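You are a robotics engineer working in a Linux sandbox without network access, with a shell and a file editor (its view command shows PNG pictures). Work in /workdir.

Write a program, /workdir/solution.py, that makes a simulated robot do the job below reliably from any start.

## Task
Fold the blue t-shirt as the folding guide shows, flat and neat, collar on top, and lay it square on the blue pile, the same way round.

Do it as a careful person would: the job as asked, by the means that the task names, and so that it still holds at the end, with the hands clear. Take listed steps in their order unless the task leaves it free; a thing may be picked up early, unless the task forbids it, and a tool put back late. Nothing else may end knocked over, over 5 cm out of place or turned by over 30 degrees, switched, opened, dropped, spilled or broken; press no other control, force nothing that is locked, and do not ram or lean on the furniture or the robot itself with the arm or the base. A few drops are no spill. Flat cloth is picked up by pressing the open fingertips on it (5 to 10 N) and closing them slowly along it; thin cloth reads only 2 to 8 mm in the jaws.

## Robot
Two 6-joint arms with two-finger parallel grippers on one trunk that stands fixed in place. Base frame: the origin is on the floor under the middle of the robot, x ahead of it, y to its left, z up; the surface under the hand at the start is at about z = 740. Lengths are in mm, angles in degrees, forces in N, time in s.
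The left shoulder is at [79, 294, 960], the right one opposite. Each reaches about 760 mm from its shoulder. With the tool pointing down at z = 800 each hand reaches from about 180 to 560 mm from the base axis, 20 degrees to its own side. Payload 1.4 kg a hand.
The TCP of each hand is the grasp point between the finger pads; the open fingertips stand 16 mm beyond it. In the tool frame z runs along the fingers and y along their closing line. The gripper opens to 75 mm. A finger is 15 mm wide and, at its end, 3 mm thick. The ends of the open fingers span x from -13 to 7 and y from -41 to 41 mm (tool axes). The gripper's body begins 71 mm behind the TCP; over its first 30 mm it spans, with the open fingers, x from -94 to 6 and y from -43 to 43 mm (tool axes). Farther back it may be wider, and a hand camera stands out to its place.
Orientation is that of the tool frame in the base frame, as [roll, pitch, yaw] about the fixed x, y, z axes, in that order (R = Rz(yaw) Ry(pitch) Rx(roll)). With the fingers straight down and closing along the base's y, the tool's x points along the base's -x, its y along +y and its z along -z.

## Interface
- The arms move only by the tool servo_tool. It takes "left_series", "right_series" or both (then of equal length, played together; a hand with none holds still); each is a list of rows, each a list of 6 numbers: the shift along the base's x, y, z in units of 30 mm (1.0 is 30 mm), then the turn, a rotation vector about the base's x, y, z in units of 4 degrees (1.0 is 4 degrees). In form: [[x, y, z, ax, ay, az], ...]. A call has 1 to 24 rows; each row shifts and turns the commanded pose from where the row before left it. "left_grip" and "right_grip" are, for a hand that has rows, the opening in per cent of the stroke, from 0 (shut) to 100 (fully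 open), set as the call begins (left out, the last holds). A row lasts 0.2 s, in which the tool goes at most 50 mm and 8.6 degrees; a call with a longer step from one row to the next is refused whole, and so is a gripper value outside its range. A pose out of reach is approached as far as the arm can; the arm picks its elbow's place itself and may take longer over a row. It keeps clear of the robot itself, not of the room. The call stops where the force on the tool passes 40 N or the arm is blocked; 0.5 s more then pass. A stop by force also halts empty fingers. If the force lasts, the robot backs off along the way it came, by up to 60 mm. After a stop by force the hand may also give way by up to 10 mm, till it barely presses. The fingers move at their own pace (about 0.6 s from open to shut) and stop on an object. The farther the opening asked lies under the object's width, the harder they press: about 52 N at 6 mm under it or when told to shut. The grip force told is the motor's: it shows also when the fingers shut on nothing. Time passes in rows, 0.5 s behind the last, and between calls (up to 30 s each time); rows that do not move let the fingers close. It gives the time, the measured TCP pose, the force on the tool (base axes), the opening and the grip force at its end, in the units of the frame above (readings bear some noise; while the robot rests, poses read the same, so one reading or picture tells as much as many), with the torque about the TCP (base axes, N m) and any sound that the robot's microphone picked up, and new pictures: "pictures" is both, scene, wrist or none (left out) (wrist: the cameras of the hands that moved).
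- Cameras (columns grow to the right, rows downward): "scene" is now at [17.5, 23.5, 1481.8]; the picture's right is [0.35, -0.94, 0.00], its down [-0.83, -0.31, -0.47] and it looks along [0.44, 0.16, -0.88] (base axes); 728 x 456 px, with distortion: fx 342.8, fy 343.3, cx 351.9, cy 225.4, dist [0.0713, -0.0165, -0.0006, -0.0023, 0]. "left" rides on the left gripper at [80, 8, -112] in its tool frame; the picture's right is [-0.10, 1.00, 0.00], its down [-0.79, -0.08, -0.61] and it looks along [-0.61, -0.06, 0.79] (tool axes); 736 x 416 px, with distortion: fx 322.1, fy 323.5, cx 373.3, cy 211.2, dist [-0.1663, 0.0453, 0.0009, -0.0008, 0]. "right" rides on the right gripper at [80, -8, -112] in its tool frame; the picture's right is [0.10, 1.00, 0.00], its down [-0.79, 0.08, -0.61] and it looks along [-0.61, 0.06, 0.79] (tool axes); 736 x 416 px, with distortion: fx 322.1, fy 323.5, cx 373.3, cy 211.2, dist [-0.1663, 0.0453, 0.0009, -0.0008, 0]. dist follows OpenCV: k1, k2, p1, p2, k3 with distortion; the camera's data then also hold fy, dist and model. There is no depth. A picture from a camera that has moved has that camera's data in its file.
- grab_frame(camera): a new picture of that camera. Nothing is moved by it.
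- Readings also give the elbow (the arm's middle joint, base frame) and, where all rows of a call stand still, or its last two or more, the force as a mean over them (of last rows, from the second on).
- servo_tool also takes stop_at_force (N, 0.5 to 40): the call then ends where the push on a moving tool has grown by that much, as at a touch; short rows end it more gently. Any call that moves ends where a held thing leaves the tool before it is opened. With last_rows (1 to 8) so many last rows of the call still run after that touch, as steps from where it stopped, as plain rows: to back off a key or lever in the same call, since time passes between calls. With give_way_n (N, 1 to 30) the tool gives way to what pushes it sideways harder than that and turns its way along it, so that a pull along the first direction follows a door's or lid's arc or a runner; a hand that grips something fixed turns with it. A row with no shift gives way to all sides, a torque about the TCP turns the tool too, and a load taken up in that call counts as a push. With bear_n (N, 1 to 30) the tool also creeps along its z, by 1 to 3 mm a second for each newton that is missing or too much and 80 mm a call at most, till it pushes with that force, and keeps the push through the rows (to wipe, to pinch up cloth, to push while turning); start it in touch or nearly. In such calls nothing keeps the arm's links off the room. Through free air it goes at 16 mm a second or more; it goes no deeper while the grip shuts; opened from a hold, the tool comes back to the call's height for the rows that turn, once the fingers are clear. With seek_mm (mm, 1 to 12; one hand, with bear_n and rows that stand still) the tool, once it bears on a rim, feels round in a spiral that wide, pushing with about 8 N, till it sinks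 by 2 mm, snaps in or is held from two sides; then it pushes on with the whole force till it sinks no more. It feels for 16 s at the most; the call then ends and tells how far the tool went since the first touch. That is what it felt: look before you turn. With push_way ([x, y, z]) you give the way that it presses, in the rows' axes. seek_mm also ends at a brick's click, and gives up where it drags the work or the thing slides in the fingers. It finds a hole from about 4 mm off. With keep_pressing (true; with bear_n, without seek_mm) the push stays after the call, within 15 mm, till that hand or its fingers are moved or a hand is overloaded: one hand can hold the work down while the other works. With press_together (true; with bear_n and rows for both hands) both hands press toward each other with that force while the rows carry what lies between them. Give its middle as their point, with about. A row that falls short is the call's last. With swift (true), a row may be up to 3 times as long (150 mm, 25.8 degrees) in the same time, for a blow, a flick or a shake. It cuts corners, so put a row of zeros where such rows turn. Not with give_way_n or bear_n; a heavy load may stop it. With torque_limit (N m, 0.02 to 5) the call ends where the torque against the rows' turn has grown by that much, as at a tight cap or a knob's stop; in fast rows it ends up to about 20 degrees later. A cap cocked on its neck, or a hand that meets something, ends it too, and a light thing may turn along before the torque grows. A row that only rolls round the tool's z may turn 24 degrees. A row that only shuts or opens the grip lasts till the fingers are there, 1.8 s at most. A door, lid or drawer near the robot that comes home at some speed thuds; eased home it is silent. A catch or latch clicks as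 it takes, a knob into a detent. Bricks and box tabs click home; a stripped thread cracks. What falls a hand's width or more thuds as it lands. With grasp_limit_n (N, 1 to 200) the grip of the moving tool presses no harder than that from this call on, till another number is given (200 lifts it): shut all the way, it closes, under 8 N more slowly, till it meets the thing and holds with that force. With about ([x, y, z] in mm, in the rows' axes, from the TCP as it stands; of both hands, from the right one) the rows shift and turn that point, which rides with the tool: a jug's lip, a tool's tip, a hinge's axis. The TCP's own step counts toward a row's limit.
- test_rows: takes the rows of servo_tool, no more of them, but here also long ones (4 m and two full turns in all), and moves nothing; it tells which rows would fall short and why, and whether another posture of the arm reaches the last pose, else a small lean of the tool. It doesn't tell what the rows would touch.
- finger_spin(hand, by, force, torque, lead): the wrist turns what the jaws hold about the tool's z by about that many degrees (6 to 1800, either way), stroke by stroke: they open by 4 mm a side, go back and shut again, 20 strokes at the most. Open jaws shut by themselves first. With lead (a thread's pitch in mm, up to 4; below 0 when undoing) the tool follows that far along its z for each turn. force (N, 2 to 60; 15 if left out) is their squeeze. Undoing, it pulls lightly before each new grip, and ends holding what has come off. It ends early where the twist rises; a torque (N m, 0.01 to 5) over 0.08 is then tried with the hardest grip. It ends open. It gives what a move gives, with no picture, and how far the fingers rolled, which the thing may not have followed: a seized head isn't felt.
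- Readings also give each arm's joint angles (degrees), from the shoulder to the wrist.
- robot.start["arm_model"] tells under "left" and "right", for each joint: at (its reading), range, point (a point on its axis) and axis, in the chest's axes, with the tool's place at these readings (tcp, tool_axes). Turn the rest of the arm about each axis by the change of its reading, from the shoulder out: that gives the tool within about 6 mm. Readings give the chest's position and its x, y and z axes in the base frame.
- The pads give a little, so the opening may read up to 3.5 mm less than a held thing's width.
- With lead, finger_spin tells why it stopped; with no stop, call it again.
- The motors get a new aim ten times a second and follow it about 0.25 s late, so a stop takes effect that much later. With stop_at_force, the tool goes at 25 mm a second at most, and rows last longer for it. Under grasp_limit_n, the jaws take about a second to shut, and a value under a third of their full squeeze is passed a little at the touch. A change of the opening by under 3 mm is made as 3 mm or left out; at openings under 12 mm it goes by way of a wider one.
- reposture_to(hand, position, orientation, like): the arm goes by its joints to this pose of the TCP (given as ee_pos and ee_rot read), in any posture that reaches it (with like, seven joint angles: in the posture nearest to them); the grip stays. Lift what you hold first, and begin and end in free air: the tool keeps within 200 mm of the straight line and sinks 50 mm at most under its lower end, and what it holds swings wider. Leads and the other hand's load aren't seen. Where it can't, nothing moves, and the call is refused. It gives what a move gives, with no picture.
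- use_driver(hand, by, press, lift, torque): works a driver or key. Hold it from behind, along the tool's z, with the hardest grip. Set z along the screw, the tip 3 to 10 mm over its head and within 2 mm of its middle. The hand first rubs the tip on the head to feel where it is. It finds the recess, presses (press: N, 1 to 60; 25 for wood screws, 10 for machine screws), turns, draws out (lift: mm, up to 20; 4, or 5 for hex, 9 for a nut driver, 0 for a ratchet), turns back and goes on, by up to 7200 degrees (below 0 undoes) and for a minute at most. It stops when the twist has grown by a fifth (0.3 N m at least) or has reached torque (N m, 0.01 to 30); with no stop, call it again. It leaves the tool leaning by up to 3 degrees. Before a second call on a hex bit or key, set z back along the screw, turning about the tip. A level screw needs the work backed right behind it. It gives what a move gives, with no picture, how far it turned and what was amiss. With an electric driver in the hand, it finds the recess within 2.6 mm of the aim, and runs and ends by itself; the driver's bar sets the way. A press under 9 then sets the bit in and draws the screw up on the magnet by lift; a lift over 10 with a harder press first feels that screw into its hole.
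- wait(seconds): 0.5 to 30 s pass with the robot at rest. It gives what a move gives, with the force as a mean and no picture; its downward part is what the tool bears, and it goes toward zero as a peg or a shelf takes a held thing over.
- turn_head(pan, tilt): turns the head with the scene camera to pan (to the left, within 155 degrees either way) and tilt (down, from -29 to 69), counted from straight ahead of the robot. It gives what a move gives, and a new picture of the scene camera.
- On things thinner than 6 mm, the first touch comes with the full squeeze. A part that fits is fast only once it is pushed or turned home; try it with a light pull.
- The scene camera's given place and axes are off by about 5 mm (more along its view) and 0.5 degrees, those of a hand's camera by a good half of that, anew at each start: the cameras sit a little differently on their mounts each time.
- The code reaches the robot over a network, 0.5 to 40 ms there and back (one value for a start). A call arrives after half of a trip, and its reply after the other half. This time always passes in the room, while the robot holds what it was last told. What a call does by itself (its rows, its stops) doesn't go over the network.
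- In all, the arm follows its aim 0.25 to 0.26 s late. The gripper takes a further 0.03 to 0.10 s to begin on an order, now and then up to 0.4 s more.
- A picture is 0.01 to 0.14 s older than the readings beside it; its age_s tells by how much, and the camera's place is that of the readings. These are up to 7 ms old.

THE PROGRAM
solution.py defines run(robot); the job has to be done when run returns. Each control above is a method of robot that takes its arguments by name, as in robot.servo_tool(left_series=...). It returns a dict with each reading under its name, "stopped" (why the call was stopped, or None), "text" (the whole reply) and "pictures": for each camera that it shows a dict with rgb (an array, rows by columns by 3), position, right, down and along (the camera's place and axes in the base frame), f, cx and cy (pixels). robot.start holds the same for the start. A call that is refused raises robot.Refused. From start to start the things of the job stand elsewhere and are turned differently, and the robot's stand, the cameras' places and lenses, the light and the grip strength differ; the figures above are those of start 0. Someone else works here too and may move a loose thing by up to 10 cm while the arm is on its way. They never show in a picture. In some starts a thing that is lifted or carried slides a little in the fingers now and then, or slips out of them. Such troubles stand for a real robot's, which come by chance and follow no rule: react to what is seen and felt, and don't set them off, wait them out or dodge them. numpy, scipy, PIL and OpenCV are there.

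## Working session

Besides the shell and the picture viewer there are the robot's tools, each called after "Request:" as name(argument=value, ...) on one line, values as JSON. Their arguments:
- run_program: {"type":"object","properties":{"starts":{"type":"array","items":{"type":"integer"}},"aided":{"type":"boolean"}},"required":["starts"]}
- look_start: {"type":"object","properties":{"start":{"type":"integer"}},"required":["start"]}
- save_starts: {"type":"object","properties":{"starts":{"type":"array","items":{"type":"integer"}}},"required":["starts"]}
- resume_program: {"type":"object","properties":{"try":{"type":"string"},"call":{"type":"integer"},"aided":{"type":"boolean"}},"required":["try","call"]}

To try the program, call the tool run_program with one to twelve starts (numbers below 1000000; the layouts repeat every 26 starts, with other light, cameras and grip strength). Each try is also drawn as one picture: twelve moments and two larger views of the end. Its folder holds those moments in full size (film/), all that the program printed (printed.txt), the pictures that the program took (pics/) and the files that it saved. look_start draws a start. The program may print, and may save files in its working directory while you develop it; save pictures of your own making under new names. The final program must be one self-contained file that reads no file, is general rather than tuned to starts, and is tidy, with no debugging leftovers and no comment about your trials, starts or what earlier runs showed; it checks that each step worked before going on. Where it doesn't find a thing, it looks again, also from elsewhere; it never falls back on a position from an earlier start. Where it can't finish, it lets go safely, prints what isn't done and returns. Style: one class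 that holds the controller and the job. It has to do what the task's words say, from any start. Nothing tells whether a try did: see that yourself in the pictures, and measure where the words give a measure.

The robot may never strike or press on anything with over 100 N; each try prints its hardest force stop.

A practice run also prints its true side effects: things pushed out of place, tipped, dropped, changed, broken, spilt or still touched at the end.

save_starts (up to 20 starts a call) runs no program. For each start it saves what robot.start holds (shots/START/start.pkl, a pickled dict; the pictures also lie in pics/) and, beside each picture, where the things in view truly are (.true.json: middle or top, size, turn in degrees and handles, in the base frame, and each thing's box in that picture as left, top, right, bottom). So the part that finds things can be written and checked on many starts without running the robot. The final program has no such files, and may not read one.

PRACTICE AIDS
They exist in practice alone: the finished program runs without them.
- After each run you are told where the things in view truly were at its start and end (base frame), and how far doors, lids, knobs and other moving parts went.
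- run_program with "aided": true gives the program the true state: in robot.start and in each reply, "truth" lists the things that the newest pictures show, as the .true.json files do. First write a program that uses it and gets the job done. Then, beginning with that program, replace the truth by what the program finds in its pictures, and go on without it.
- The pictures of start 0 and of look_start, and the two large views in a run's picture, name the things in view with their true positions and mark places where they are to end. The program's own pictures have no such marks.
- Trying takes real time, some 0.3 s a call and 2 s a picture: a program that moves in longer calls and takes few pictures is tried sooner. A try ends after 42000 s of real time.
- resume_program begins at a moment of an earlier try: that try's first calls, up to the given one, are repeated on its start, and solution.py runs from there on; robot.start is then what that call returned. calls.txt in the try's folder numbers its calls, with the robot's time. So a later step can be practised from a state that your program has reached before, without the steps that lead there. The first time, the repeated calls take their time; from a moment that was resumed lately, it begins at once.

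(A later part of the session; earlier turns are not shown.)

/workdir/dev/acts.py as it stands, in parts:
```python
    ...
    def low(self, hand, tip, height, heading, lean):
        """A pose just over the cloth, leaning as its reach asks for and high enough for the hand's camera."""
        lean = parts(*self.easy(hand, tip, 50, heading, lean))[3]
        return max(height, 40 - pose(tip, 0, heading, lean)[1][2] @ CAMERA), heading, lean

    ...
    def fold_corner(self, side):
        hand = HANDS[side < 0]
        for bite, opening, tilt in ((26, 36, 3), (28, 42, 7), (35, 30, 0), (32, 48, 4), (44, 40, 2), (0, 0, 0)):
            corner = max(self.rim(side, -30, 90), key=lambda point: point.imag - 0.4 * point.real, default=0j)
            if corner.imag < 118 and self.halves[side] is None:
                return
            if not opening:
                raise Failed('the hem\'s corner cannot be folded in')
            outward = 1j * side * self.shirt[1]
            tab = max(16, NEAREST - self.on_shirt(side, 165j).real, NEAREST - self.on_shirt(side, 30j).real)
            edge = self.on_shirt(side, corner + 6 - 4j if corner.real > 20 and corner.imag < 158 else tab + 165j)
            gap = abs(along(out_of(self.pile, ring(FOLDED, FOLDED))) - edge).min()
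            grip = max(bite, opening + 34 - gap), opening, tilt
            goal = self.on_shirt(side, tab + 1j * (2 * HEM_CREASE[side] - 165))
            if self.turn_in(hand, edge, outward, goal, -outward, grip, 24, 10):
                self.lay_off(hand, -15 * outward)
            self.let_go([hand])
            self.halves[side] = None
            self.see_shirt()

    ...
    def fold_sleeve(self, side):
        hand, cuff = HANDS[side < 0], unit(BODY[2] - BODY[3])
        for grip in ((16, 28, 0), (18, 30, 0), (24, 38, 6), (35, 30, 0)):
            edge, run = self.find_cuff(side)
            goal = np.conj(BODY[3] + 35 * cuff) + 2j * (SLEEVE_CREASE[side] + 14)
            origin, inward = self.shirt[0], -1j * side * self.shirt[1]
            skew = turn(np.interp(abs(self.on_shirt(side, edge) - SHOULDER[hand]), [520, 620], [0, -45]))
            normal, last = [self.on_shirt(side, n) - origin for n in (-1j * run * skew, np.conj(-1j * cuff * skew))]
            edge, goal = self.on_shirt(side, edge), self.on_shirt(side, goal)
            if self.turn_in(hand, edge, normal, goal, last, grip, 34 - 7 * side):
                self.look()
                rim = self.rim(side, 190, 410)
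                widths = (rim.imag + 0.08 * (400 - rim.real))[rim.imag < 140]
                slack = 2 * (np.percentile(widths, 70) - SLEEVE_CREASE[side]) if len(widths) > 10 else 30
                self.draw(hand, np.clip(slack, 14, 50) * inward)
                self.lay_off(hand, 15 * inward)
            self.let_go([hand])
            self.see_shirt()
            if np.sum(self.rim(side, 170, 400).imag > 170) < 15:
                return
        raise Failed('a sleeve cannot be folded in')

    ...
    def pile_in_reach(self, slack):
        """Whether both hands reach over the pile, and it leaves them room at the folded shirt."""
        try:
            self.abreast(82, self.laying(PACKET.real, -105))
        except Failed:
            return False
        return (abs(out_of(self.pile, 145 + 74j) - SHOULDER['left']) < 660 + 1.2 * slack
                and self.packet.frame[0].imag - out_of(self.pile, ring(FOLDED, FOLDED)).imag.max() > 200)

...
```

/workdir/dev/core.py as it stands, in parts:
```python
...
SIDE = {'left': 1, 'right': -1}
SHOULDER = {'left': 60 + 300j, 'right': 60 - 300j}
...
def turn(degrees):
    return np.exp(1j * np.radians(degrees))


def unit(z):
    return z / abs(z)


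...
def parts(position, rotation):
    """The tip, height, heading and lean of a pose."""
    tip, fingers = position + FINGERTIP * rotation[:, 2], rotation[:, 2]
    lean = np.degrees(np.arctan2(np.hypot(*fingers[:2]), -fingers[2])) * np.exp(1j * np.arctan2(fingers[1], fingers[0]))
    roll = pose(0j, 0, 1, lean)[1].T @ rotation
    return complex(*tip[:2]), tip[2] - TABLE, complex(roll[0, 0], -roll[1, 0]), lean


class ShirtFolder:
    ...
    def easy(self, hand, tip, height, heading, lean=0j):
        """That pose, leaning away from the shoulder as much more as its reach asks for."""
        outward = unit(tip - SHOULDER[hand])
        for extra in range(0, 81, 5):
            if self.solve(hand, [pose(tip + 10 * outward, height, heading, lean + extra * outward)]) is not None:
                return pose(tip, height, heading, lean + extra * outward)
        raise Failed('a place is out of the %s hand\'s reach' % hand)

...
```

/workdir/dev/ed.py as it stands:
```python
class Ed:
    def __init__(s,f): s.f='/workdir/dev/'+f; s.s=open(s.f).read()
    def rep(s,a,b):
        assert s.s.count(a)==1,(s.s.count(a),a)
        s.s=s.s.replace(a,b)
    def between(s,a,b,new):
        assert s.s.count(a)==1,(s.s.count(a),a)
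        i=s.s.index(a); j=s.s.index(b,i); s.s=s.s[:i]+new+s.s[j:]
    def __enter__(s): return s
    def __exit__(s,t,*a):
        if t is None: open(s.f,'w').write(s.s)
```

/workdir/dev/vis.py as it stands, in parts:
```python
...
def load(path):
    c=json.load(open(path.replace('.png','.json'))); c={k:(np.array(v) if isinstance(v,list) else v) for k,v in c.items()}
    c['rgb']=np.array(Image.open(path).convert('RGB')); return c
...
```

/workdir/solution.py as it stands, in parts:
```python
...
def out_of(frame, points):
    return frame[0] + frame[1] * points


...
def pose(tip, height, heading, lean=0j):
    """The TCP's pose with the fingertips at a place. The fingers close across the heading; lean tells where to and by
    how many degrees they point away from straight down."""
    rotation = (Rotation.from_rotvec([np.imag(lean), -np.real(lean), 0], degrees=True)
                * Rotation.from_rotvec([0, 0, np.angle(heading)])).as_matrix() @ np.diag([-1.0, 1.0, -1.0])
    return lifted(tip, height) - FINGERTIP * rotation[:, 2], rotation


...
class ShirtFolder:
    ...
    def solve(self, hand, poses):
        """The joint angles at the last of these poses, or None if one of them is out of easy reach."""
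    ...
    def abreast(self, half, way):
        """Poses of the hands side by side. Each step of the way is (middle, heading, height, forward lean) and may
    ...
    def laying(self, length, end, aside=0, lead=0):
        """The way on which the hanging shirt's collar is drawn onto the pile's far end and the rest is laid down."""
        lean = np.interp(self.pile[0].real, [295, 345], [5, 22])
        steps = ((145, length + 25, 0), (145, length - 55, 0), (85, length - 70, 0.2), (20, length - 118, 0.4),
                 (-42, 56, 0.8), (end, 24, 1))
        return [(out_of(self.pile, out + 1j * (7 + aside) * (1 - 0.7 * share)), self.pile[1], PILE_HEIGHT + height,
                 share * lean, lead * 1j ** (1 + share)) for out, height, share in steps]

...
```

```bash
cd /workdir/dev && cat core.py
```

```text
"""Folds the blue t-shirt as the guide shows and lays it on the blue pile.

Points on the table are complex numbers x + iy (mm). A frame is a pair (origin, heading): in the shirt's frame the real
part runs from the hem to the collar and the imaginary part to the left. Heights count from the table.
"""
from types import SimpleNamespace

import cv2
import numpy as np
from scipy.optimize import least_squares
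from scipy.spatial import cKDTree
from scipy.spatial.transform import Rotation

TABLE = 740.0
FINGERTIP = 16.0                                    # beyond the TCP
NEAREST = 208.0                                     # the least x at which a hand works clear of the robot's base
HEM_X = 218.0                                       # the least x at which the hem can be taken
HANDS = ('left', 'right')
SIDE = {'left': 1, 'right': -1}
SHOULDER = {'left': 60 + 300j, 'right': 60 - 300j}
JOINTS = [0, 1, 3, 4, 5, 6]                         # the third of the seven readings is no joint
CAMERA = np.array([80, 0, -112])                    # the parts of a hand that stand out most, in the tool's frame
WRIST = np.array([-44, 0, -130])

# The left half of the spread shirt, from the hem's corner round the sleeve to the middle of the collar.
BODY = [165j, 261 + 165j, 250 + 204j, 333 + 256j, 342 + 253j, 394 + 166j]
COLLAR = [429 + 78j, 444 + 54j, 433 + 28j, 430]
# The left half of a folded shirt, from its middle.
FOLDED = [-115, -113 + 80j, -100 + 89j, 84 + 89j, 104 + 51j, 93 + 26j, 90]
PILE_HEIGHT = 60.0
PACKET = 222 + 182j                                 # the folded shirt's length and width
HEM_CREASE = {1: 86, -1: 83}                        # the aims for the side folds, from the shirt's middle line
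SLEEVE_CREASE = {1: 95, -1: 92}
PRINT_LEAD = 20                                     # how much nearer to the collar its print lies than on the pile
LAID_END = -90                                      # where the hands end on the pile, from its middle
HEM_END = 367                                       # where the hands end with the hem, from where it lay


class Failed(Exception):
    """A step that could not be done."""


def turn(degrees):
    return np.exp(1j * np.radians(degrees))


def unit(z):
    return z / abs(z)


def out_of(frame, points):
    return frame[0] + frame[1] * points


def into(frame, points):
    return (points - frame[0]) / frame[1]


def xy(points):
    return np.stack([np.real(points), np.imag(points)], -1)


def lifted(points, height):
    return np.stack(np.broadcast_arrays(np.real(points), np.imag(points), TABLE + height), -1)


def ring(left, right):
    return np.r_[left, np.conj(right)[::-1]]


def along(polygon, step=1.0):
    """Points all round a closed polygon."""
    return np.concatenate([np.linspace(a, b, max(1, int(abs(b - a) / step)), endpoint=False)
                           for a, b in zip(polygon, np.roll(polygon, -1))])


def disc(radius):
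    return cv2.getStructuringElement(cv2.MORPH_ELLIPSE, (2 * int(round(radius)) + 1,) * 2)


def pose(tip, height, heading, lean=0j):
    """The TCP's pose with the fingertips at a place. The fingers close across the heading; lean tells where to and by
    how many degrees they point away from straight down."""
    rotation = (Rotation.from_rotvec([np.imag(lean), -np.real(lean), 0], degrees=True)
                * Rotation.from_rotvec([0, 0, np.angle(heading)])).as_matrix() @ np.diag([-1.0, 1.0, -1.0])
    return lifted(tip, height) - FINGERTIP * rotation[:, 2], rotation


def parts(position, rotation):
    """The tip, height, heading and lean of a pose."""
    tip, fingers = position + FINGERTIP * rotation[:, 2], rotation[:, 2]
    lean = np.degrees(np.arctan2(np.hypot(*fingers[:2]), -fingers[2])) * np.exp(1j * np.arctan2(fingers[1], fingers[0]))
    roll = pose(0j, 0, 1, lean)[1].T @ rotation
    return complex(*tip[:2]), tip[2] - TABLE, complex(roll[0, 0], -roll[1, 0]), lean


class ShirtFolder:
    def __init__(self, robot):
        self.robot = robot
        self.state = robot.start
        self.offset = {hand: np.zeros(3) for hand in HANDS}     # a hand's reading less its place as the head sees it
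        self.aim = {hand: self.measured(hand) for hand in HANDS}
        self.arms = {hand: {key: np.array(value) for key, value in robot.start['arm_model'][hand].items()}
                     for hand in HANDS}
        self.chest = np.array([0.0, 0.0, robot.start['chest position'][2]])
        self.scene = self.shirt = self.packet = self.pile = None
        self.home = None                            # the pile's own place, once it has been moved
        self.pile_height = PILE_HEIGHT
        self.uppermost = 0j, 1                      # the frame of the pile's uppermost shirt in the pile's frame
        self.halves = {1: BODY, -1: BODY}           # each half's outline; None while it is being folded

    # ---- the arms' geometry ----

    def forward(self, hand, angles):
        """The tool's position and rotation, and a point on and the direction of each joint's axis."""
        arm = self.arms[hand]
        rotation, shift, points, axes = np.eye(3), self.chest - self.offset[hand], [], []
        turns = Rotation.from_rotvec(arm['axis'][JOINTS] * (angles - arm['at'][JOINTS])[:, None], degrees=True)
        for point, axis, step in zip(arm['point'][JOINTS], arm['axis'][JOINTS], turns.as_matrix()):
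            points.append(rotation @ point + shift)
            axes.append(rotation @ axis)
            shift = shift + rotation @ (point - step @ point)
            rotation = rotation @ step
        return rotation @ arm['tcp'] + shift, rotation @ arm['tool_axes'].T, np.array(points), np.array(axes)

    def solve(self, hand, poses):
        """The joint angles at the last of these poses, or None if one of them is out of easy reach."""
        low, high = self.arms[hand]['range'][JOINTS].T + np.array([[3], [-3]])
        low[2] = 20
        bearing = np.angle(complex(*poses[0][0][:2]) - SHOULDER[hand], deg=True)
        angles = np.array([-SIDE[hand] * bearing, 40, 100, 40, 90, 0])
        for position, rotation in poses:
            for _ in range(25):
                p, r, points, axes = self.forward(hand, angles)
                error = np.r_[position - p, 200 * Rotation.from_matrix(rotation @ r.T).as_rotvec()]
                if np.linalg.norm(error) < 0.5:
                    break
                jacobian = np.vstack([np.cross(axes, p - points).T, 200 * axes.T])
                step = np.degrees(np.linalg.solve(jacobian.T @ jacobian + 100 * np.eye(6), jacobian.T @ error))
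                angles = np.clip(angles + step * min(1, 25 / np.abs(step).max()), low, high)
            else:
                return None
        return angles

    def swing(self, hand, goal, start=None, steps=4):
        """Poses that lead evenly, by the joints, to a goal, from a start or else from where the hand is."""
        a, b = self.solve(hand, [start or self.aim[hand]]), self.solve(hand, [goal])
        if a is None or b is None:
            return [goal] * steps
        return [self.forward(hand, a + (b - a) * i / steps)[:2] for i in range(1, steps)] + [goal]

    def easy(self, hand, tip, height, heading, lean=0j):
        """That pose, leaning away from the shoulder as much more as its reach asks for."""
        outward = unit(tip - SHOULDER[hand])
        for extra in range(0, 81, 5):
            if self.solve(hand, [pose(tip + 10 * outward, height, heading, lean + extra * outward)]) is not None:
                return pose(tip, height, heading, lean + extra * outward)
        raise Failed('a place is out of the %s hand\'s reach' % hand)

    # ---- motion ----

    def measured(self, hand):
        return (self.state[hand + '_ee_pos'] - self.offset[hand],
                Rotation.from_euler('xyz', self.state[hand + '_ee_rot'], degrees=True).as_matrix())

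    def lag(self, hand):
        return self.measured(hand)[0] - self.aim[hand][0]

    def correct(self, hand, error):
        self.offset[hand] = self.offset[hand] + error
        self.aim[hand] = self.aim[hand][0] - error, self.aim[hand][1]

    def holds(self, hands, least=0.9):
        return all(least < self.state[hand + '_gripper_width'] < 9.5 for hand in hands)

    def shifted(self, hand, shift=0j, rise=0):
        return self.aim[hand][0] + np.r_[xy(shift), rise], self.aim[hand][1]

    def move(self, paths, speed=245, rest=0, opening=None, pictures='none', **options):
        """Leads the hands through their poses together. Tells whether they got to the end."""
        rows, aim = {hand: [] for hand in paths}, dict(self.aim)
        for goals in zip(*paths.values()):
            steps = [np.r_[p - aim[hand][0], Rotation.from_matrix(r @ aim[hand][1].T).as_rotvec(degrees=True)]
                     for hand, (p, r) in zip(paths, goals)]
            seconds = max(max(np.linalg.norm(s[:3]) / speed, np.linalg.norm(s[3:]) / 42) for s in steps)
            count = max(1, int(np.ceil(seconds / 0.2)))
            for hand, step, goal in zip(paths, steps, goals):
                rows[hand] += [list(step / count / [30, 30, 30, 4, 4, 4])] * count
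                aim[hand] = goal
        if opening is not None:
            options.update({hand + '_grip': opening / 0.75 for hand in paths})
        rows = {hand + '_series': series + [[0] * 6] * rest for hand, series in rows.items()}
        total = len(next(iter(rows.values())))
        for first in range(0, total, 24):
            self.servo(pictures=pictures if first + 24 >= total else 'none', **options,
                       **{name: series[first:first + 24] for name, series in rows.items()})
            if self.state['stopped'] or 'out of reach' in self.state['text']:
                self.aim.update({hand: self.measured(hand) for hand in paths})
                return False
        self.aim = aim
        return True

    def servo(self, **arguments):
        self.state = self.robot.servo_tool(**arguments)

    def stay(self, hands, rows, **options):
        return self.move({hand: [self.aim[hand]] for hand in hands}, rest=rows - 1, **options)

    def park(self, hands=HANDS):
        """Takes the hands up and aside, out of the head's view of the work; singly, if they are in each other's way."""
        places = {'left': pose(260 + 470j, 194, turn(20)), 'right': pose(200 - 600j, 194, turn(-30))}
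        for group in [hands] + [[hand] for hand in hands[::-1]] + [hands]:
            paths = {}
            for hand in group:
                tip, height, heading, lean = parts(*self.aim[hand])
                up = self.easy(hand, tip, max(height, 130), heading, lean)
                paths[hand] = [up] + self.swing(hand, places[hand], up)
            if self.move(paths) and len(group) == len(hands):
                self.aim.update({hand: self.measured(hand) for hand in hands if np.linalg.norm(self.lag(hand)[:2]) > 7})
                return
        raise Failed('an arm cannot be taken aside')

    # ---- seeing ----

    @staticmethod
    def project(picture, points):
        rays = points - picture['position']
        depth = np.maximum(rays @ picture['along'], 1e-3)
        x, y = rays @ picture['right'] / depth, rays @ picture['down'] / depth
        k1, k2, p1, p2, k3 = picture['dist']
        r2 = x * x + y * y
        gain = 1 + r2 * (k1 + r2 * (k2 + r2 * k3))
        column = picture['f'] * (x * gain + 2 * p1 * x * y + p2 * (r2 + 2 * x * x)) + picture['cx']
        row = picture['fy'] * (y * gain + p1 * (r2 + 2 * y * y) + 2 * p2 * x * y) + picture['cy']
        return [np.where(r2 < 3, value, -1e4).astype(np.float32) for value in (column, row)]

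    def view(self, picture, height, corner=120 - 760j, size=760 + 1320j, grain=1.5):
        """A picture laid onto a level plane, with masks of blue cloth and bare table and the edge between them."""
        def blueness(image):
            return (image[..., 2] - image[..., 0]) / (image.sum(-1) + 15)

        grid = corner + np.arange(0, size.real, grain)[:, None] + 1j * np.arange(0, size.imag, grain)
        column, row = self.project(picture, lifted(grid, height))
        image = cv2.GaussianBlur(picture['rgb'].astype(np.float32), (0, 0), 0.7)
        counts, levels = np.histogram(blueness(image), np.arange(0.11, 0.4, 0.01))
        cloth_level = levels[counts.argmax()] + 0.005 if counts.max() > 300 else 0.2
        inside = (column > 1) & (row > 1) & (column < image.shape[1] - 2) & (row < image.shape[0] - 2)
        image = cv2.remap(image, column, row, cv2.INTER_LINEAR)
        blue, light = blueness(image) - cloth_level, image.mean(-1)
        core = cv2.morphologyEx(np.uint8((blue > -0.11) & inside), cv2.MORPH_OPEN, disc(3 / grain))
        table = cv2.morphologyEx(np.uint8((blue < -0.285) & inside & (light > 35)), cv2.MORPH_OPEN, disc(2 / grain))
        cloth = np.uint8(blue > -0.21) & cv2.dilate(core, disc(4 / grain))
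        rim = (cloth > cv2.erode(cloth, disc(1))) & (cv2.dilate(table, disc(6 / grain)) > 0)
        return SimpleNamespace(picture=picture, height=height, corner=corner, grain=grain, grid=grid, blue=blue,
                               light=light, cloth=cloth, table=table, edge=grid[rim])

    @staticmethod
    def fill(view, polygon):
        mask = np.zeros(view.cloth.shape, np.uint8)
        return cv2.fillPoly(mask, [np.int32(np.round(xy((polygon - view.corner) / view.grain)[:, ::-1]))], 1)

    @staticmethod
    def sample(view, image, points):
        index = np.float32(xy(np.atleast_2d(points - view.corner) / view.grain))
        return cv2.remap(np.float32(image), index[..., 1], index[..., 0], cv2.INTER_LINEAR)

    @staticmethod
    def fit(edge, model, frame, reaches=(20, 12, 8, 5)):
        """Moves a frame till its model lies on the edge. Also gives the share of the model that has edge on it."""
        def moved(x):
            return frame[0] + complex(x[0], x[1]), frame[1] * turn(x[2] / 4)

        tree, x = cKDTree(xy(model)), np.zeros(3)
        for reach in reaches:
            near = edge[tree.query(xy(into(moved(x), edge)))[0] < reach]
            if len(near) < 20:
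                return frame, 0.0
            x = least_squares(lambda x: np.r_[tree.query(xy(into(moved(x), near)))[0], 0.03 * x], x,
                              loss='soft_l1', f_scale=2, max_nfev=20).x
        return moved(x), np.mean(cKDTree(xy(into(moved(x), edge))).query(xy(model))[0] < 4)

    def search(self, view, outline, known, headings):
        """The frame in which an outline covers cloth best. known tells which places round the outline count."""
        grain, reach = 4 * view.grain, 340
        size, middle = int(reach / grain), complex(outline.real.max() + outline.real.min()) / 2
        image = cv2.copyMakeBorder((np.float32(view.cloth) - view.table)[::4, ::4], *[size] * 4, cv2.BORDER_CONSTANT)
        steps = np.arange(-size, size + 1) * grain
        best = (-np.inf, None)
        for heading in headings:
            shape = np.zeros((2 * size + 1,) * 2, np.uint8)
            cv2.fillPoly(shape, [np.int32(np.round(xy((outline - middle) * heading / grain)[:, ::-1])) + size], 1)
            places = (steps[:, None] + 1j * steps) / heading + middle
            weight = (2.0 * shape - cv2.dilate(shape, disc(4))) * known(places)
            _, score, _, (j, i) = cv2.minMaxLoc(cv2.matchTemplate(image, np.float32(weight), cv2.TM_CCORR))
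            if score > best[0]:
                best = score, (view.corner + grain * complex(i, j) - middle * heading, heading)
        return best[1]

    def find_print(self, view):
        """The frame of a folded shirt that lies face up, from the white words and the yellow bar under them."""
        solid = cv2.morphologyEx(view.cloth, cv2.MORPH_CLOSE, disc(20 / view.grain))
        marks = np.uint8(view.blue < -0.12) & cv2.erode(solid, disc(12 / view.grain))
        count, labels = cv2.connectedComponents(cv2.dilate(marks, disc(10 / view.grain)))
        best = (0, None)
        headings = self.pile[1] * turn(np.arange(-60, 61, 3)) if self.pile else turn(np.arange(-180, 180, 3))
        for label in range(1, count):
            mark = (labels == label) & (marks > 0)
            points = view.grid[mark]
            if not 900 < len(points) * view.grain ** 2 < 6000:
                continue
            if best[1] is None and self.pile_height > PILE_HEIGHT and abs(points.mean() - self.pile[0]) < 100:
                ahead = into(self.pile, points).real        # by the upper word, should a ridge hide the bar
                best = 0, (points[ahead > ahead.max() - 30], self.pile[1], 13)
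            blue = view.blue[mark]
            for heading in headings:
                local = into((points.mean(), heading), points)
                bar = local.real < np.percentile(local.real, 1) + 10
                score = bar.sum() * (blue[bar].mean() < blue[~bar].mean() + 0.03)
                if 65 < np.ptp(local.imag[bar]) < 105 and 50 < np.ptp(local.real) < 90 and score > best[0]:
                    best = score, (points[bar], heading, 65)
        if best[1] is None:
            return None
        line, heading, to_middle = best[1]
        heading = heading * np.sqrt(unit(-np.sum(((line - line.mean()) / heading) ** 2)))
        return line.mean() + (to_middle - 5j) * heading, heading

    def pile_mask(self, view):
        """What the pile hides in a view."""
        eye = view.picture['position'] - [0, 0, TABLE]
        foot, outline = complex(*eye[:2]), out_of(self.pile, ring(FOLDED, FOLDED))
        rings = [foot + (outline - foot) * (eye[2] - view.height) / max(eye[2] - height, 10)
                 for height in (0, self.pile_height)]
        hull = cv2.convexHull(np.float32(xy(np.concatenate(rings))))[:, 0]
        return cv2.dilate(self.fill(view, hull[:, 0] + 1j * hull[:, 1]), disc(14 / view.grain))

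    def look(self, height=3):
        """A new view of the table from the head, with the pile blanked out. Tells whether the pile was seen."""
        picture = self.robot.grab_frame(camera='scene')['pictures']['scene']
        seen = self.find_print(self.view(picture, self.pile_height, grain=2))
        if seen:
            self.pile = out_of(seen, into(self.uppermost, 0)), seen[1] / self.uppermost[1]
        view = self.scene = self.view(picture, height)
        if self.pile:
            pile = self.pile_mask(view)
            view.bare = view.cloth & (1 - pile)
            view.edge = view.edge[self.sample(view, pile, view.edge)[0] == 0]
        return seen is not None

    def table_edge(self):
        """The x of the table's near edge."""
        table = (self.scene.table > 0) & (abs(self.scene.grid.imag) < 350)
        bright = self.scene.light > 0.7 * np.median(self.scene.light[table])
        return np.percentile(self.scene.grid.real[table & bright], 0.5)

    def find_shirt(self):
        """Finds the shirt's frame in the newest view, by those parts of its outline that are known."""
        def known(points):
            return np.all([(side * points.imag < 60) | (half is not None) for side, half in self.halves.items()], 0)

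        outline = ring(*[list(self.halves[side] or [90j]) + COLLAR for side in (1, -1)])
        model = along(outline)
        model, share = model[known(model)], 0
        if self.shirt:
            frame, share = self.fit(self.scene.edge, model, self.shirt)
        if share < 0.7:
            headings = self.shirt[1] * turn(np.arange(-36, 37, 6)) if self.shirt else turn(np.arange(-180, 180, 6))
            other, better = self.fit(self.scene.edge, model, self.search(self.scene, outline, known, headings))
            if better > share:
                frame, share = other, better
        if share > 0.4:
            self.shirt = frame
        return share

    def locate(self, hand, picture, point):
        """Matches a hand's picture with the head's round a point: the shift between them, and how well they agree."""
        def signed(view):
            return np.where(view.cloth, 1.0, -1.0 * cv2.dilate(view.table, disc(3)))

        size, slack = 60, 45
        near = self.view({**picture, 'position': picture['position'] - self.offset[hand]}, self.scene.height,
                         point - size * (1 + 1j), (2 * size + 0.5) * (1 + 1j), 1)
        bell = np.exp(-0.5 * (np.arange(-size, size + 1) / 30) ** 2)
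        patch = np.float32(signed(near) * (1 - self.pile_mask(near)) * np.outer(bell, bell))
        steps = np.arange(-size - slack, size + slack + 1)
        far = self.sample(self.scene, signed(self.scene), point + steps[:, None] + 1j * steps)
        shifts = np.arange(-slack, slack + 1)[:, None] + 1j * np.arange(-slack, slack + 1)
        scores = cv2.matchTemplate(cv2.GaussianBlur(far, (0, 0), 1.5), patch, cv2.TM_CCORR) - 0.3 * abs(shifts) ** 2
        return -shifts.flat[scores.argmax()], scores.max() / max(np.abs(patch).sum(), 500)
```

```bash
cd /workdir/dev && ls && cat mk.sh fin.sh && cat p4.py && sed -n 1,60p fake.py
```

```text
acts.py
acts_old.py
acts_v10.py
acts_v11.py
acts_v12.py
acts_v2.py
acts_v3.py
acts_v4.py
acts_v5.py
acts_v6.py
acts_v7.py
acts_v8.py
acts_v9.py
all.sh
bot2.py
cm.py
cm2.py
core.py
core_v10.py
core_v11.py
core_v12.py
core_v3.py
core_v4.py
core_v5.py
core_v6.py
core_v7.py
core_v8.py
core_v9.py
crop.py
ct.py
devtail.py
dry.py
dry2.py
e1.py
e10.py
e11.py
e12.py
e13.py
e14.py
e15.py
e16.py
e17.py
e18.py
e19.py
e2.py
e20.py
e21.py
e22.py
e23.py
e24.py
e25.py
e26.py
e27.py
e28.py
e29.py
e3.py
e4.py
e5.py
e6.py
e7.py
e8.py
e9.py
ed.py
ends.py
fake.py
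fe.py
fin.py
fin.sh
fp.py
fp2.py
fp3.py
g2.py
gd.py
hc.py
hem.py
hm.py
hm2.py
hm3.py
kin.py
lay.py
lay.sh
lib.py
mk.sh
mont.py
neck.py
nk.py
off.py
off2.py
p1.py
p2.py
p3.py
p4.py
p5.py
pinches.py
pk.py
pks.py
pu.py
rep.py
rl.py
score.py
see.py
seq.py
sh.py
sheet.py
side.py
sl.py
slv.py
stack.py
strips.py
sw.py
t1.py
t2.py
t3.py
t4.py
tops.py
topv.py
tz.py
ua.py
ul.py
vis.py
zoom.py
cd /workdir/dev; cat core.py acts.py devtail.py "$@" > ../solution.py
cd /workdir/dev; (cat core.py acts.py; printf '\n\ndef run(robot):\n    ShirtFolder(robot).run()\n') > ../solution.py
def run(robot):
    b=Dev(robot); b.run(); b.note('UPPERMOST',np.round(b.uppermost[0]),round(np.angle(b.uppermost[1],deg=True)))
    if b.pile_height>PILE_HEIGHT: inspect(b)
"""dry run of solution.py with still pictures, to catch slips of the pen"""
import sys,os,pickle,copy,numpy as np,glob
sys.path.insert(0,'/workdir/dev'); from vis import load
from scipy.spatial.transform import Rotation as Rot
st=int(sys.argv[1]); os.makedirs(f'/tmp/f_start{st}',exist_ok=True); os.chdir(f'/tmp/f_start{st}')
ns={}; exec(compile(open('/workdir/solution.py').read(),'solution.py','exec'),ns)
import kin
class R:
    class Refused(Exception): pass
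    def __init__(s):
        s.start=pickle.load(open(f'/workdir/shots/{st%26}/start.pkl','rb')); s.r=copy.deepcopy(s.start); s.k=kin.K
        if len(sys.argv)>2: s.r['pictures']['scene']=load(sys.argv[2])
    def servo_tool(s,**a):
        for h in ('left','right'):
            rows=a.get(h+'_series')
            if rows is None: continue
            assert 1<=len(rows)<=24
            p=np.array(s.r[h+'_ee_pos']); M=Rot.from_euler('xyz',s.r[h+'_ee_rot'],degrees=True); q=np.array(s.r[h+'_joint angles'])[kin.IDX]
            for i,w in enumerate(np.array(rows,float)):
                assert np.linalg.norm(w[:3])*30<=50.01 and np.linalg.norm(w[3:])*4<=8.601,w
                p=p+30*w[:3]; M=Rot.from_rotvec(4*w[3:],degrees=True)*M; q,e=s.k[h].ik(p,M.as_matrix(),q,0)
                if e>3: print('unreachable',h,p.round(),q.round(),round(e))
            s.r[h+'_ee_pos']=list(p.round(1)); s.r[h+'_ee_rot']=list(M.as_euler('xyz',degrees=True)); s.r[h+'_joint angles']=list(np.insert(q,2,0))
            s.r[h+'_ft_force']=[0,0,8.0 if p[2]<762 else 0.0]
            if h+'_grip' in a: s.r[h+'_gripper_width']=max(2.5,a[h+'_grip']*.75)
        s.r['time_s']+=.5+.2*len(rows if rows is not None else a['left_series']); return copy.deepcopy(s.r)
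    def turn_head(s,**a): return copy.deepcopy(s.r)
    def grab_frame(s,**a): return dict(copy.deepcopy(s.r),truth=[dict(name='blue t-shirt',neck=[520,20,742])])
    def wait(s,**a): return copy.deepcopy(s.r)
    def test_rows(s,**a): return {'text':'ok','stopped':None}
r=R(); ns['run'](r); print('time',r.r['time_s'])
```

```bash
cd /workdir/dev && cat > /tmp/ed1.py <<'EOF'
from ed import Ed
with Ed('core.py') as e:
    e.rep('''        """That pose, leaning away from the shoulder as much more as its reach asks for."""
        outward = unit(tip - SHOULDER[hand])
        for extra in range(0, 81, 5):''','''        """That pose, leaning away from the shoulder, or else toward it, as much more as its reach asks for."""
        outward = unit(tip - SHOULDER[hand])
        for extra in [*range(0, 81, 5), *range(-5, -31, -5)]:''')
EOF
PYTHONPATH=. python3 /tmp/ed1.py; sh fin.sh; cat > /tmp/reach.py <<'EOF'
import sys,pickle,numpy as np,itertools
sys.path.insert(0,'/workdir')
from solution import *
class R: pass
r=R(); r.start=pickle.load(open('/workdir/shots/21/start.pkl','rb'))
b=ShirtFolder(r)
for x,y,h in [(370,-193,11),(330,-200,-5),(300,-200,10),(400,-180,20),(440,-210,8),(370,-215,-15)]:
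    b.pile=(complex(x,y),turn(h))
    out=[]
    for half in (80,95,105):
        for end in (-66,-95,-107,-122):
            for lead in (-15,0,15):
                step=b.laying(222,end,0,lead)[-1]
                for hand,side in SIDE.items():
                    middle,heading,height,lean,ld=step
                    tip=middle+side*(ld.real+1j*half)*heading
                    want=(lean-30j*side)*heading
                    try:
                        p=b.easy(hand,tip,height+side*ld.imag,-1j*side*heading,want)
                        ex=((parts(*p)[3]-want)/unit(tip-SHOULDER[hand])).real
                    except Failed: ex=999
                    if abs(ex)>1: out.append((half,end,lead,hand[0],round(ex)))
    print(x,y,h,len(out),out[:14])
EOF
python3 /tmp/reach.py
```

```text
370 -193 11 27 [(80, -95, -15, 'r', 20), (80, -107, -15, 'r', 999), (80, -107, 0, 'r', 15), (80, -122, -15, 'r', 999), (80, -122, 0, 'r', 999), (80, -122, 15, 'r', 15), (95, -66, -15, 'r', 10), (95, -95, -15, 'r', 999), (95, -95, 0, 'r', 999), (95, -95, 15, 'r', 10), (95, -107, -15, 'r', 999), (95, -107, 0, 'r', 999), (95, -107, 15, 'r', 20), (95, -122, -15, 'r', 999)]
330 -200 -5 0 []
300 -200 10 34 [(80, -66, -15, 'r', 999), (80, -95, -15, 'r', 999), (80, -95, 0, 'r', 999), (80, -95, 15, 'r', 999), (80, -107, -15, 'r', 999), (80, -107, 0, 'r', 999), (80, -107, 15, 'r', 999), (80, -122, -15, 'r', 999), (80, -122, 0, 'r', 999), (80, -122, 15, 'r', 999), (95, -66, -15, 'r', 999), (95, -66, 0, 'r', 999), (95, -66, 15, 'r', 999), (95, -95, -15, 'r', 999)]
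400 -180 20 36 [(80, -66, -15, 'r', 20), (80, -66, 0, 'r', 15), (80, -66, 15, 'r', 5), (80, -95, -15, 'r', 999), (80, -95, 0, 'r', 25), (80, -95, 15, 'r', 20), (80, -107, -15, 'r', 999), (80, -107, 0, 'r', 999), (80, -107, 15, 'r', 25), (80, -122, -15, 'r', 999), (80, -122, 0, 'r', 999), (80, -122, 15, 'r', 999), (95, -66, -15, 'r', 30), (95, -66, 0, 'r', 25)]
440 -210 8 9 [(95, -107, -15, 'r', 5), (95, -122, -15, 'r', 15), (95, -122, 0, 'r', 5), (105, -95, -15, 'r', 10), (105, -107, -15, 'r', 15), (105, -107, 0, 'r', 5), (105, -122, -15, 'r', 25), (105, -122, 0, 'r', 15), (105, -122, 15, 'r', 5)]
370 -215 -15 2 [(80, -122, -15, 'r', -5), (95, -122, -15, 'r', -5)]
```

```bash
cd /workdir/dev && cat > /tmp/reach2.py <<'EOF'
import sys,pickle,numpy as np,itertools
sys.path.insert(0,'/workdir')
from solution import *
class R: pass
r=R(); r.start=pickle.load(open('/workdir/shots/21/start.pkl','rb'))
b=ShirtFolder(r)
print(b.arms['right']['range'])
for x,y,h in [(370,-193,11),(330,-200,-5),(300,-200,10),(400,-180,20)]:
    b.pile=(complex(x,y),turn(h))
    for half,end,lead in ((82,-66,0),(95,-95,0),(105,-122,-15)):
        middle,heading,height,lean,ld=b.laying(222,end,0,lead)[-1]
        side=-1
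        tip=middle+side*(ld.real+1j*half)*heading
        want=(lean-30j*side)*heading
        for tw in range(0,50,4):
            q=b.solve('right',[pose(tip,height+side*ld.imag,-1j*side*heading*turn(-tw),want)])
            if q is not None: break
        print((x,y,h),(half,end,lead),np.round(tip),tw,None if q is None else q.round())
EOF
python3 /tmp/reach2.py
```

```text
[[-148.  173.]
 [ -88.  118.]
 [   0.    0.]
 [   2.  175.]
 [ -88.   88.]
 [   2.  178.]
 [-118.  118.]]
(370, -193, 11) (82, -66, 0) (320-284j) 0 [ -13.   -4.  147.   28.   54. -111.]
(370, -193, 11) (95, -95, 0) (294-302j) 8 [ -20.   -7.  149.   34.   53. -111.]
(370, -193, 11) (105, -122, -15) (255-320j) 20 [ -29.  -10.  150.   42.   53. -111.]
(330, -200, -5) (82, -66, 0) (257-274j) 0 [ -8. -26. 161.  29.  59. -89.]
(330, -200, -5) (95, -95, 0) (227-284j) 0 [-16. -35. 164.  38.  58. -97.]
(330, -200, -5) (105, -122, -15) (185-291j) 0 [ -29.  -46.  167.   56.   56. -113.]
(300, -200, 10) (82, -66, 0) (249-290j) 4 [ -14.   -7.  146.   48.   60. -112.]
(300, -200, 10) (95, -95, 0) (223-308j) 12 [ -22.   -9.  148.   52.   61. -112.]
(300, -200, 10) (105, -122, -15) (183-325j) 24 [ -32.  -12.  150.   58.   64. -112.]
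(400, -180, 20) (82, -66, 0) (365-278j) 4 [ -11.    9.  133.   34.   53. -115.]
(400, -180, 20) (95, -95, 0) (343-300j) 12 [ -16.    7.  134.   38.   53. -114.]
(400, -180, 20) (105, -122, -15) (306-324j) 24 [ -23.    5.  136.   44.   53. -111.]
```

```bash
cd /workdir/dev && cat > /tmp/reach3.py <<'EOF'
import sys,pickle,numpy as np,itertools
sys.path.insert(0,'/workdir')
from solution import *
class R: pass
r=R(); r.start=pickle.load(open('/workdir/shots/21/start.pkl','rb'))
b=ShirtFolder(r)
for y in (-170,-200,-230):
  for x in (280,300,320,340,370,400,430,460,490):
    ok=[];ok2=[]
    for h in range(-36,37,3):
        b.pile=(complex(x,y),turn(h))
        try: b.abreast(82,b.laying(222,-105)); ok.append(h)
        except Failed: pass
        if abs(out_of(b.pile, 145 + 74j) - SHOULDER['left']) < 660 + 1.2 * 25: ok2.append(h)
    print(y,x,(min(ok),max(ok)) if ok else None,(min(ok2),max(ok2)) if ok2 else None)
EOF
python3 /tmp/reach3.py; cat pu.py | head -30; ls /workdir/runs | tail -30
```

```text
-170 280 (-36, 15) (-36, 36)
-170 300 (-36, 15) (-36, 36)
-170 320 (-36, 12) (-36, 36)
-170 340 (-36, 12) (-36, 36)
-170 370 (-36, 15) (-36, 36)
-170 400 (-36, 21) (-27, 36)
-170 430 (-36, 27) (-15, 36)
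-170 460 (-36, 33) (-6, 36)
-170 490 (-33, 36) (6, 36)
-200 280 (-36, 6) (-36, 36)
-200 300 (-36, 6) (-36, 36)
-200 320 (-36, 6) (-36, 36)
-200 340 (-36, 6) (-36, 36)
-200 370 (-36, 9) (-27, 36)
-200 400 (-36, 12) (-18, 36)
-200 430 (-36, 21) (-6, 36)
-200 460 (-36, 30) (3, 36)
-200 490 (-27, 33) (12, 36)
-230 280 (-36, -3) (-36, 36)
-230 300 (-36, 0) (-36, 36)
-230 320 (-36, 0) (-30, 36)
-230 340 (-36, 0) (-24, 36)
-230 370 (-36, 3) (-18, 36)
-230 400 (-36, 6) (-9, 36)
-230 430 (-36, 12) (0, 36)
-230 460 (-27, 24) (9, 36)
-230 490 (-18, 27) (18, 36)
import sys
for d in sys.argv[1:]:
    last=None; plan=None; o=[]
    for l in open(d+'/log.txt'):
        w=l.replace('deg','').split()
        if w[0]=='plan': plan=w[1:3]; o.append('%s %s >(%s %s)'%(*last,*plan))
        if w[0]=='pile':
            last=w[1:3]
            if plan: o[-1]+=' %s %s'%tuple(last); plan=None
        if w[0]=='STAGE' and w[1]=='lay_on_pile': break
    if o and int(o[0].split(',')[0])>400: print(d[-12:],' | '.join(o[:3]))
075_start865
075_start866
075_start870
075_start871
076_start758
076_start790
076_start794
076_start796
076_start828
076_start834
076_start838
076_start859
076_start862
076_start866
076_start870
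076_start871
077_start796
078_start796
079_start898
079_start899
079_start900
079_start901
079_start902
079_start903
079_start904
079_start905
079_start906
079_start907
079_start908
079_start909
```

```bash
cd /workdir/dev && cat > /tmp/ed2.py <<'EOF'
from ed import Ed
with Ed('core.py') as e:
    e.between('''        """That pose, leaning away from the shoulder, or else''','''    # ---- motion ----''','''        """That pose, leaning or else turned away from the shoulder as much more as the arm's reach asks for."""
        outward = unit(tip - SHOULDER[hand])
        sense = np.sign((outward / heading).imag)
        for extra in range(0, 81, 5):
            for stance in dict.fromkeys([(heading, lean + extra * outward), (heading * turn(sense * extra), lean)]):
                if self.solve(hand, [pose(tip + 10 * outward, height, *stance)]) is not None:
                    return pose(tip, height, *stance)
        return pose(tip, height, heading, lean)

''')
EOF
cat ed.py
```

```text
class Ed:
    def __init__(s,f): s.f='/workdir/dev/'+f; s.s=open(s.f).read()
    def rep(s,a,b):
        assert s.s.count(a)==1,(s.s.count(a),a)
        s.s=s.s.replace(a,b)
    def between(s,a,b,new):
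        assert s.s.count(a)==1,(s.s.count(a),a)
        i=s.s.index(a); j=s.s.index(b,i); s.s=s.s[:i]+new+s.s[j:]
    def __enter__(s): return s
    def __exit__(s,t,*a):
        if t is None: open(s.f,'w').write(s.s)
```

```bash
cd /workdir/dev && cat > /tmp/ed2.py <<'EOF'
from ed import Ed
with Ed('core.py') as e:
    e.between('''        """That pose, leaning away from the shoulder, or else''','''    # ---- motion ----''','''        """That pose, leaning or else turned away from the shoulder as much more as the arm's reach asks for."""
        outward = unit(tip - SHOULDER[hand])
        sense = np.sign((outward / heading).imag)
        for extra in range(0, 81, 5):
            for stance in (heading, lean + extra * outward), (heading * turn(sense * min(extra, 30)), lean):
                if self.solve(hand, [pose(tip + 10 * outward, height, *stance)]) is not None:
                    return pose(tip, height, *stance)
        return pose(tip, height, heading, lean)

''')
    e.between('HEM_CREASE =','PRINT_LEAD','''HEM_CREASE = 82                                     # the aims for the side folds, from the shirt's middle line
SLEEVE_CREASE = 91
''')
with Ed('acts.py') as e:
    e.s=e.s.replace('HEM_CREASE[side]','HEM_CREASE').replace('SLEEVE_CREASE[side]','SLEEVE_CREASE')
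    e.rep('''        lean = parts(*self.easy(hand, tip, 50, heading, lean))[3]
''','''        heading, lean = parts(*self.easy(hand, tip, 50, heading, lean))[2:]
''')
    e.between('''        try:
            self.abreast(82,''','''                and self.packet.frame[0].imag''','''        arm = out_of(self.pile, -105 - 80j) - SHOULDER['right']
        return (np.angle(self.pile[1] / arm, deg=True) < np.interp(abs(arm), [220, 320], [10, 24])
                and abs(out_of(self.pile, 145 + 74j) - SHOULDER['left']) < 660 + 1.2 * slack
''')
EOF
PYTHONPATH=. python3 /tmp/ed2.py; diff acts_v10.py acts_v12.py | head -120
```

```text
32a33,41
>     def see_strip(self, frame, height):
>         """The cloth that lies along the axis of a frame, in that frame."""
>         self.look(height)
>         cloth = into(frame, self.scene.grid[cv2.morphologyEx(self.scene.bare, cv2.MORPH_OPEN, disc(2)) > 0])
>         cloth = cloth[(abs(cloth.imag) < 160) & (cloth.real < 425)]
>         if len(cloth) < 1000:
>             raise Failed('the shirt is not to be seen')
>         return cloth
> 
66c75
<         lags = {hand: (self.measured(hand)[0] - self.aim[hand][0]) * [0.5, 0.5, 1] for hand in grips}
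---
>         lags = {hand: self.lag(hand) * [0.5, 0.5, 1] for hand in grips}
213c222
<             goal = self.on_shirt(side, tab + 1j * (2 * HEM_CREASE - 165))
---
>             goal = self.on_shirt(side, tab + 1j * (2 * HEM_CREASE[side] - 165))
235c244
<             goal = np.conj(BODY[3] + 35 * cuff) + 2j * (SLEEVE_CREASE + 14)
---
>             goal = np.conj(BODY[3] + 35 * cuff) + 2j * (SLEEVE_CREASE[side] + 14)
244c253
<                 slack = 2 * (np.percentile(widths, 70) - SLEEVE_CREASE) if len(widths) > 10 else 30
---
>                 slack = 2 * (np.percentile(widths, 70) - SLEEVE_CREASE[side]) if len(widths) > 10 else 30
258c267
<         slope, width = np.polyfit(rim.real, rim.imag, 1) if len(rim) > 50 else (0, SLEEVE_CREASE)
---
>         slope, width = np.polyfit(rim.real, rim.imag, 1) if len(rim) > 50 else (0, SLEEVE_CREASE[side])
309,310c318,319
<     def fold_hem(self):
<         lift, drop = 200, 34
---
>     def take_hem(self):
>         """Takes the narrowed shirt by both ends of its hem. Gives the grips' middle and half their span."""
316c325
<                 break
---
>                 return held
318,320c327,336
<         else:
<             raise Failed('the hem cannot be taken')
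<         (middle, half), heading = held, self.shirt[1]
---
>         raise Failed('the hem cannot be taken')
> 
>     def fold_hem(self):
>         def arc(aside=0, lead=0):
>             first, last, shares = complex(-fold, lift), complex(end - fold, drop), np.arange(1, 9) / 8
>             return [(top + (fold + spoke.real + 1j * aside * share) * heading, heading, spoke.imag, 20 - 40 * share,
>                      lead * unit(spoke)) for spoke, share in zip(first * (last / first) ** shares, shares)]
> 
>         lift, drop = 200, 34
>         (middle, half), heading = self.take_hem(), self.shirt[1]
323,327c339
<         self.look()
<         cloth = into((top, heading), self.scene.grid[cv2.morphologyEx(self.scene.bare, cv2.MORPH_OPEN, disc(2)) > 0])
<         cloth = cloth[(abs(cloth.imag) < 160) & (cloth.real < 425)]
<         if len(cloth) < 1000:
<             raise Failed('the collar is not to be seen')
---
>         cloth = self.see_strip((top, heading), 3)
332,335c344,345
<         fold, end = origin + 215, origin + HEM_END - grip[0]
<         first, last = complex(-fold, lift), complex(end - fold, drop)
<         spokes = [(first * (last / first) ** share, 20 - 40 * share) for share in np.arange(1, 9) / 8]
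<         way = [(top + (fold + spoke.real) * heading, heading, spoke.imag, lean) for spoke, lean in spokes]
---
>         fold, end = origin + 215, origin + HEM_END
>         way = arc()
337a348,355
>         cloth = self.see_strip(way[-1][:2], 20)
>         sides = cloth.imag[abs(cloth.real + 15) < 25]
>         left = np.clip((sides.max(initial=0) + sides.min(initial=0)) / 2, -15, 15)
>         skew = np.clip(sum(side * cloth.real[side * cloth.imag > 45].min(initial=0) for side in (1, -1)), -25, 25)
>         if abs(left) > 5 or abs(skew) > 6:          # one grip is deeper or farther in than the other: lay it anew
>             self.carry(half, way[-2:0:-1])
>             way = arc(-1.5 * left, -0.7 * skew)
>             self.carry(half, way[1:])
339c357
<         self.carry(half, [(top + (end + 20) * heading, heading, drop, -20)])
---
>         self.carry(half, [(way[-1][0] + 20 * heading, *way[-1][1:])])
397c415
<             aside = 112 * bends[push][0] + 42 * swerves[push][0]
---
>             aside = 112 * bends[push][0] + 58 * swerves[push][0]
399,400c417,419
<             path = ([beside(frames[0], gap, height) for height in (120, 8)] + [beside(frame, 0, 12) for frame in frames]
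<                     + [beside(frames[-1], 28, height) for height in (12, 130)])
---
>             stages = [[beside(part[0], away, 6)] + [beside(frame, 0, 10) for frame in part] + [beside(part[-1], 28, 10)]
>                       for part, away in ((frames[:4], gap), (frames[3:], 28))]
>             path = [beside(frames[0], gap, 120), *stages[0], *stages[1], beside(frames[-1], 28, 130)]
403c422
<                 return path, frames[-1]
---
>                 return (path[0], stages, path[-1]), frames[-1]
409,410c428,429
<     def push(self, path):
<         """Feels for the table beside the pile and pushes its lowest shirt. Tells whether the hand got to the end."""
---
>     def push(self, above, stages, off):
>         """Pushes the pile's lowest shirt, feeling for the table before each stage. Tells whether it got to the end."""
412,413c431
<         if not (self.move({'right': self.swing('right', path[0])}, opening=75)
<                 and self.move({'right': path[1:2]}, speed=110) and self.touch(['right'])):
---
>         if not self.move({'right': self.swing('right', above)}, opening=75):
415,419c433,444
<         felt = parts(*self.measured('right'))[1] - 38 * abs(path[1][1][2, 1])
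<         if felt > 17:
<             return False
<         self.correct('right', [0, 0, felt])
<         return self.move({'right': path[1:]}, speed=110)
---
>         sag = self.lag('right') * [0, 0, 1]
>         for stage in stages:
>             path = [(position - sag, rotation) for position, rotation in stage]
```

```bash
cd /workdir/dev && for v in 8 9; do echo v$v; grep -n "CREASE =" core_v$v.py; sed -n '/def fold_hem/,/turn over/p' acts_v$v.py | grep -n "carry\|half"; done; grep -n "CREASE =" core_v10.py core_v11.py; grep -n "CREASE" devtail.py *.py | grep -v "^acts\|^core" | cut -c1-80 | head
```

```text
v8
32:HEM_CREASE, SLEEVE_CREASE = 83, 91                  # the aims for the side folds, from the shirt's middle line
12:        (middle, half), heading = held, self.shirt[1]
14:        self.carry(half, [(middle, heading, 70, 10), (top, heading, lift, 20)])
27:        self.carry(half, [(top + (fold + spoke.real) * heading, heading, spoke.imag, lean) for spoke, lean in spokes])
29:        self.carry(half, [(top + (end + 20) * heading, heading, drop, -20)])
v9
32:HEM_CREASE, SLEEVE_CREASE = 83, 91                  # the aims for the side folds, from the shirt's middle line
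12:        (middle, half), heading = held, self.shirt[1]
14:        self.carry(half, [(middle, heading, 70, 10), (top, heading, lift, 20)])
27:        self.carry(half, [(top + (fold + spoke.real) * heading, heading, spoke.imag, lean) for spoke, lean in spokes])
29:        self.carry(half, [(top + (end + 20) * heading, heading, drop, -20)])
core_v10.py:32:HEM_CREASE, SLEEVE_CREASE = 83, 91                  # the aims for the side folds, from the shirt's middle line
core_v11.py:32:HEM_CREASE = {1: 86, -1: 83}                        # the aims for the side folds, from the shirt's middle line
core_v11.py:33:SLEEVE_CREASE = {1: 95, -1: 92}
```

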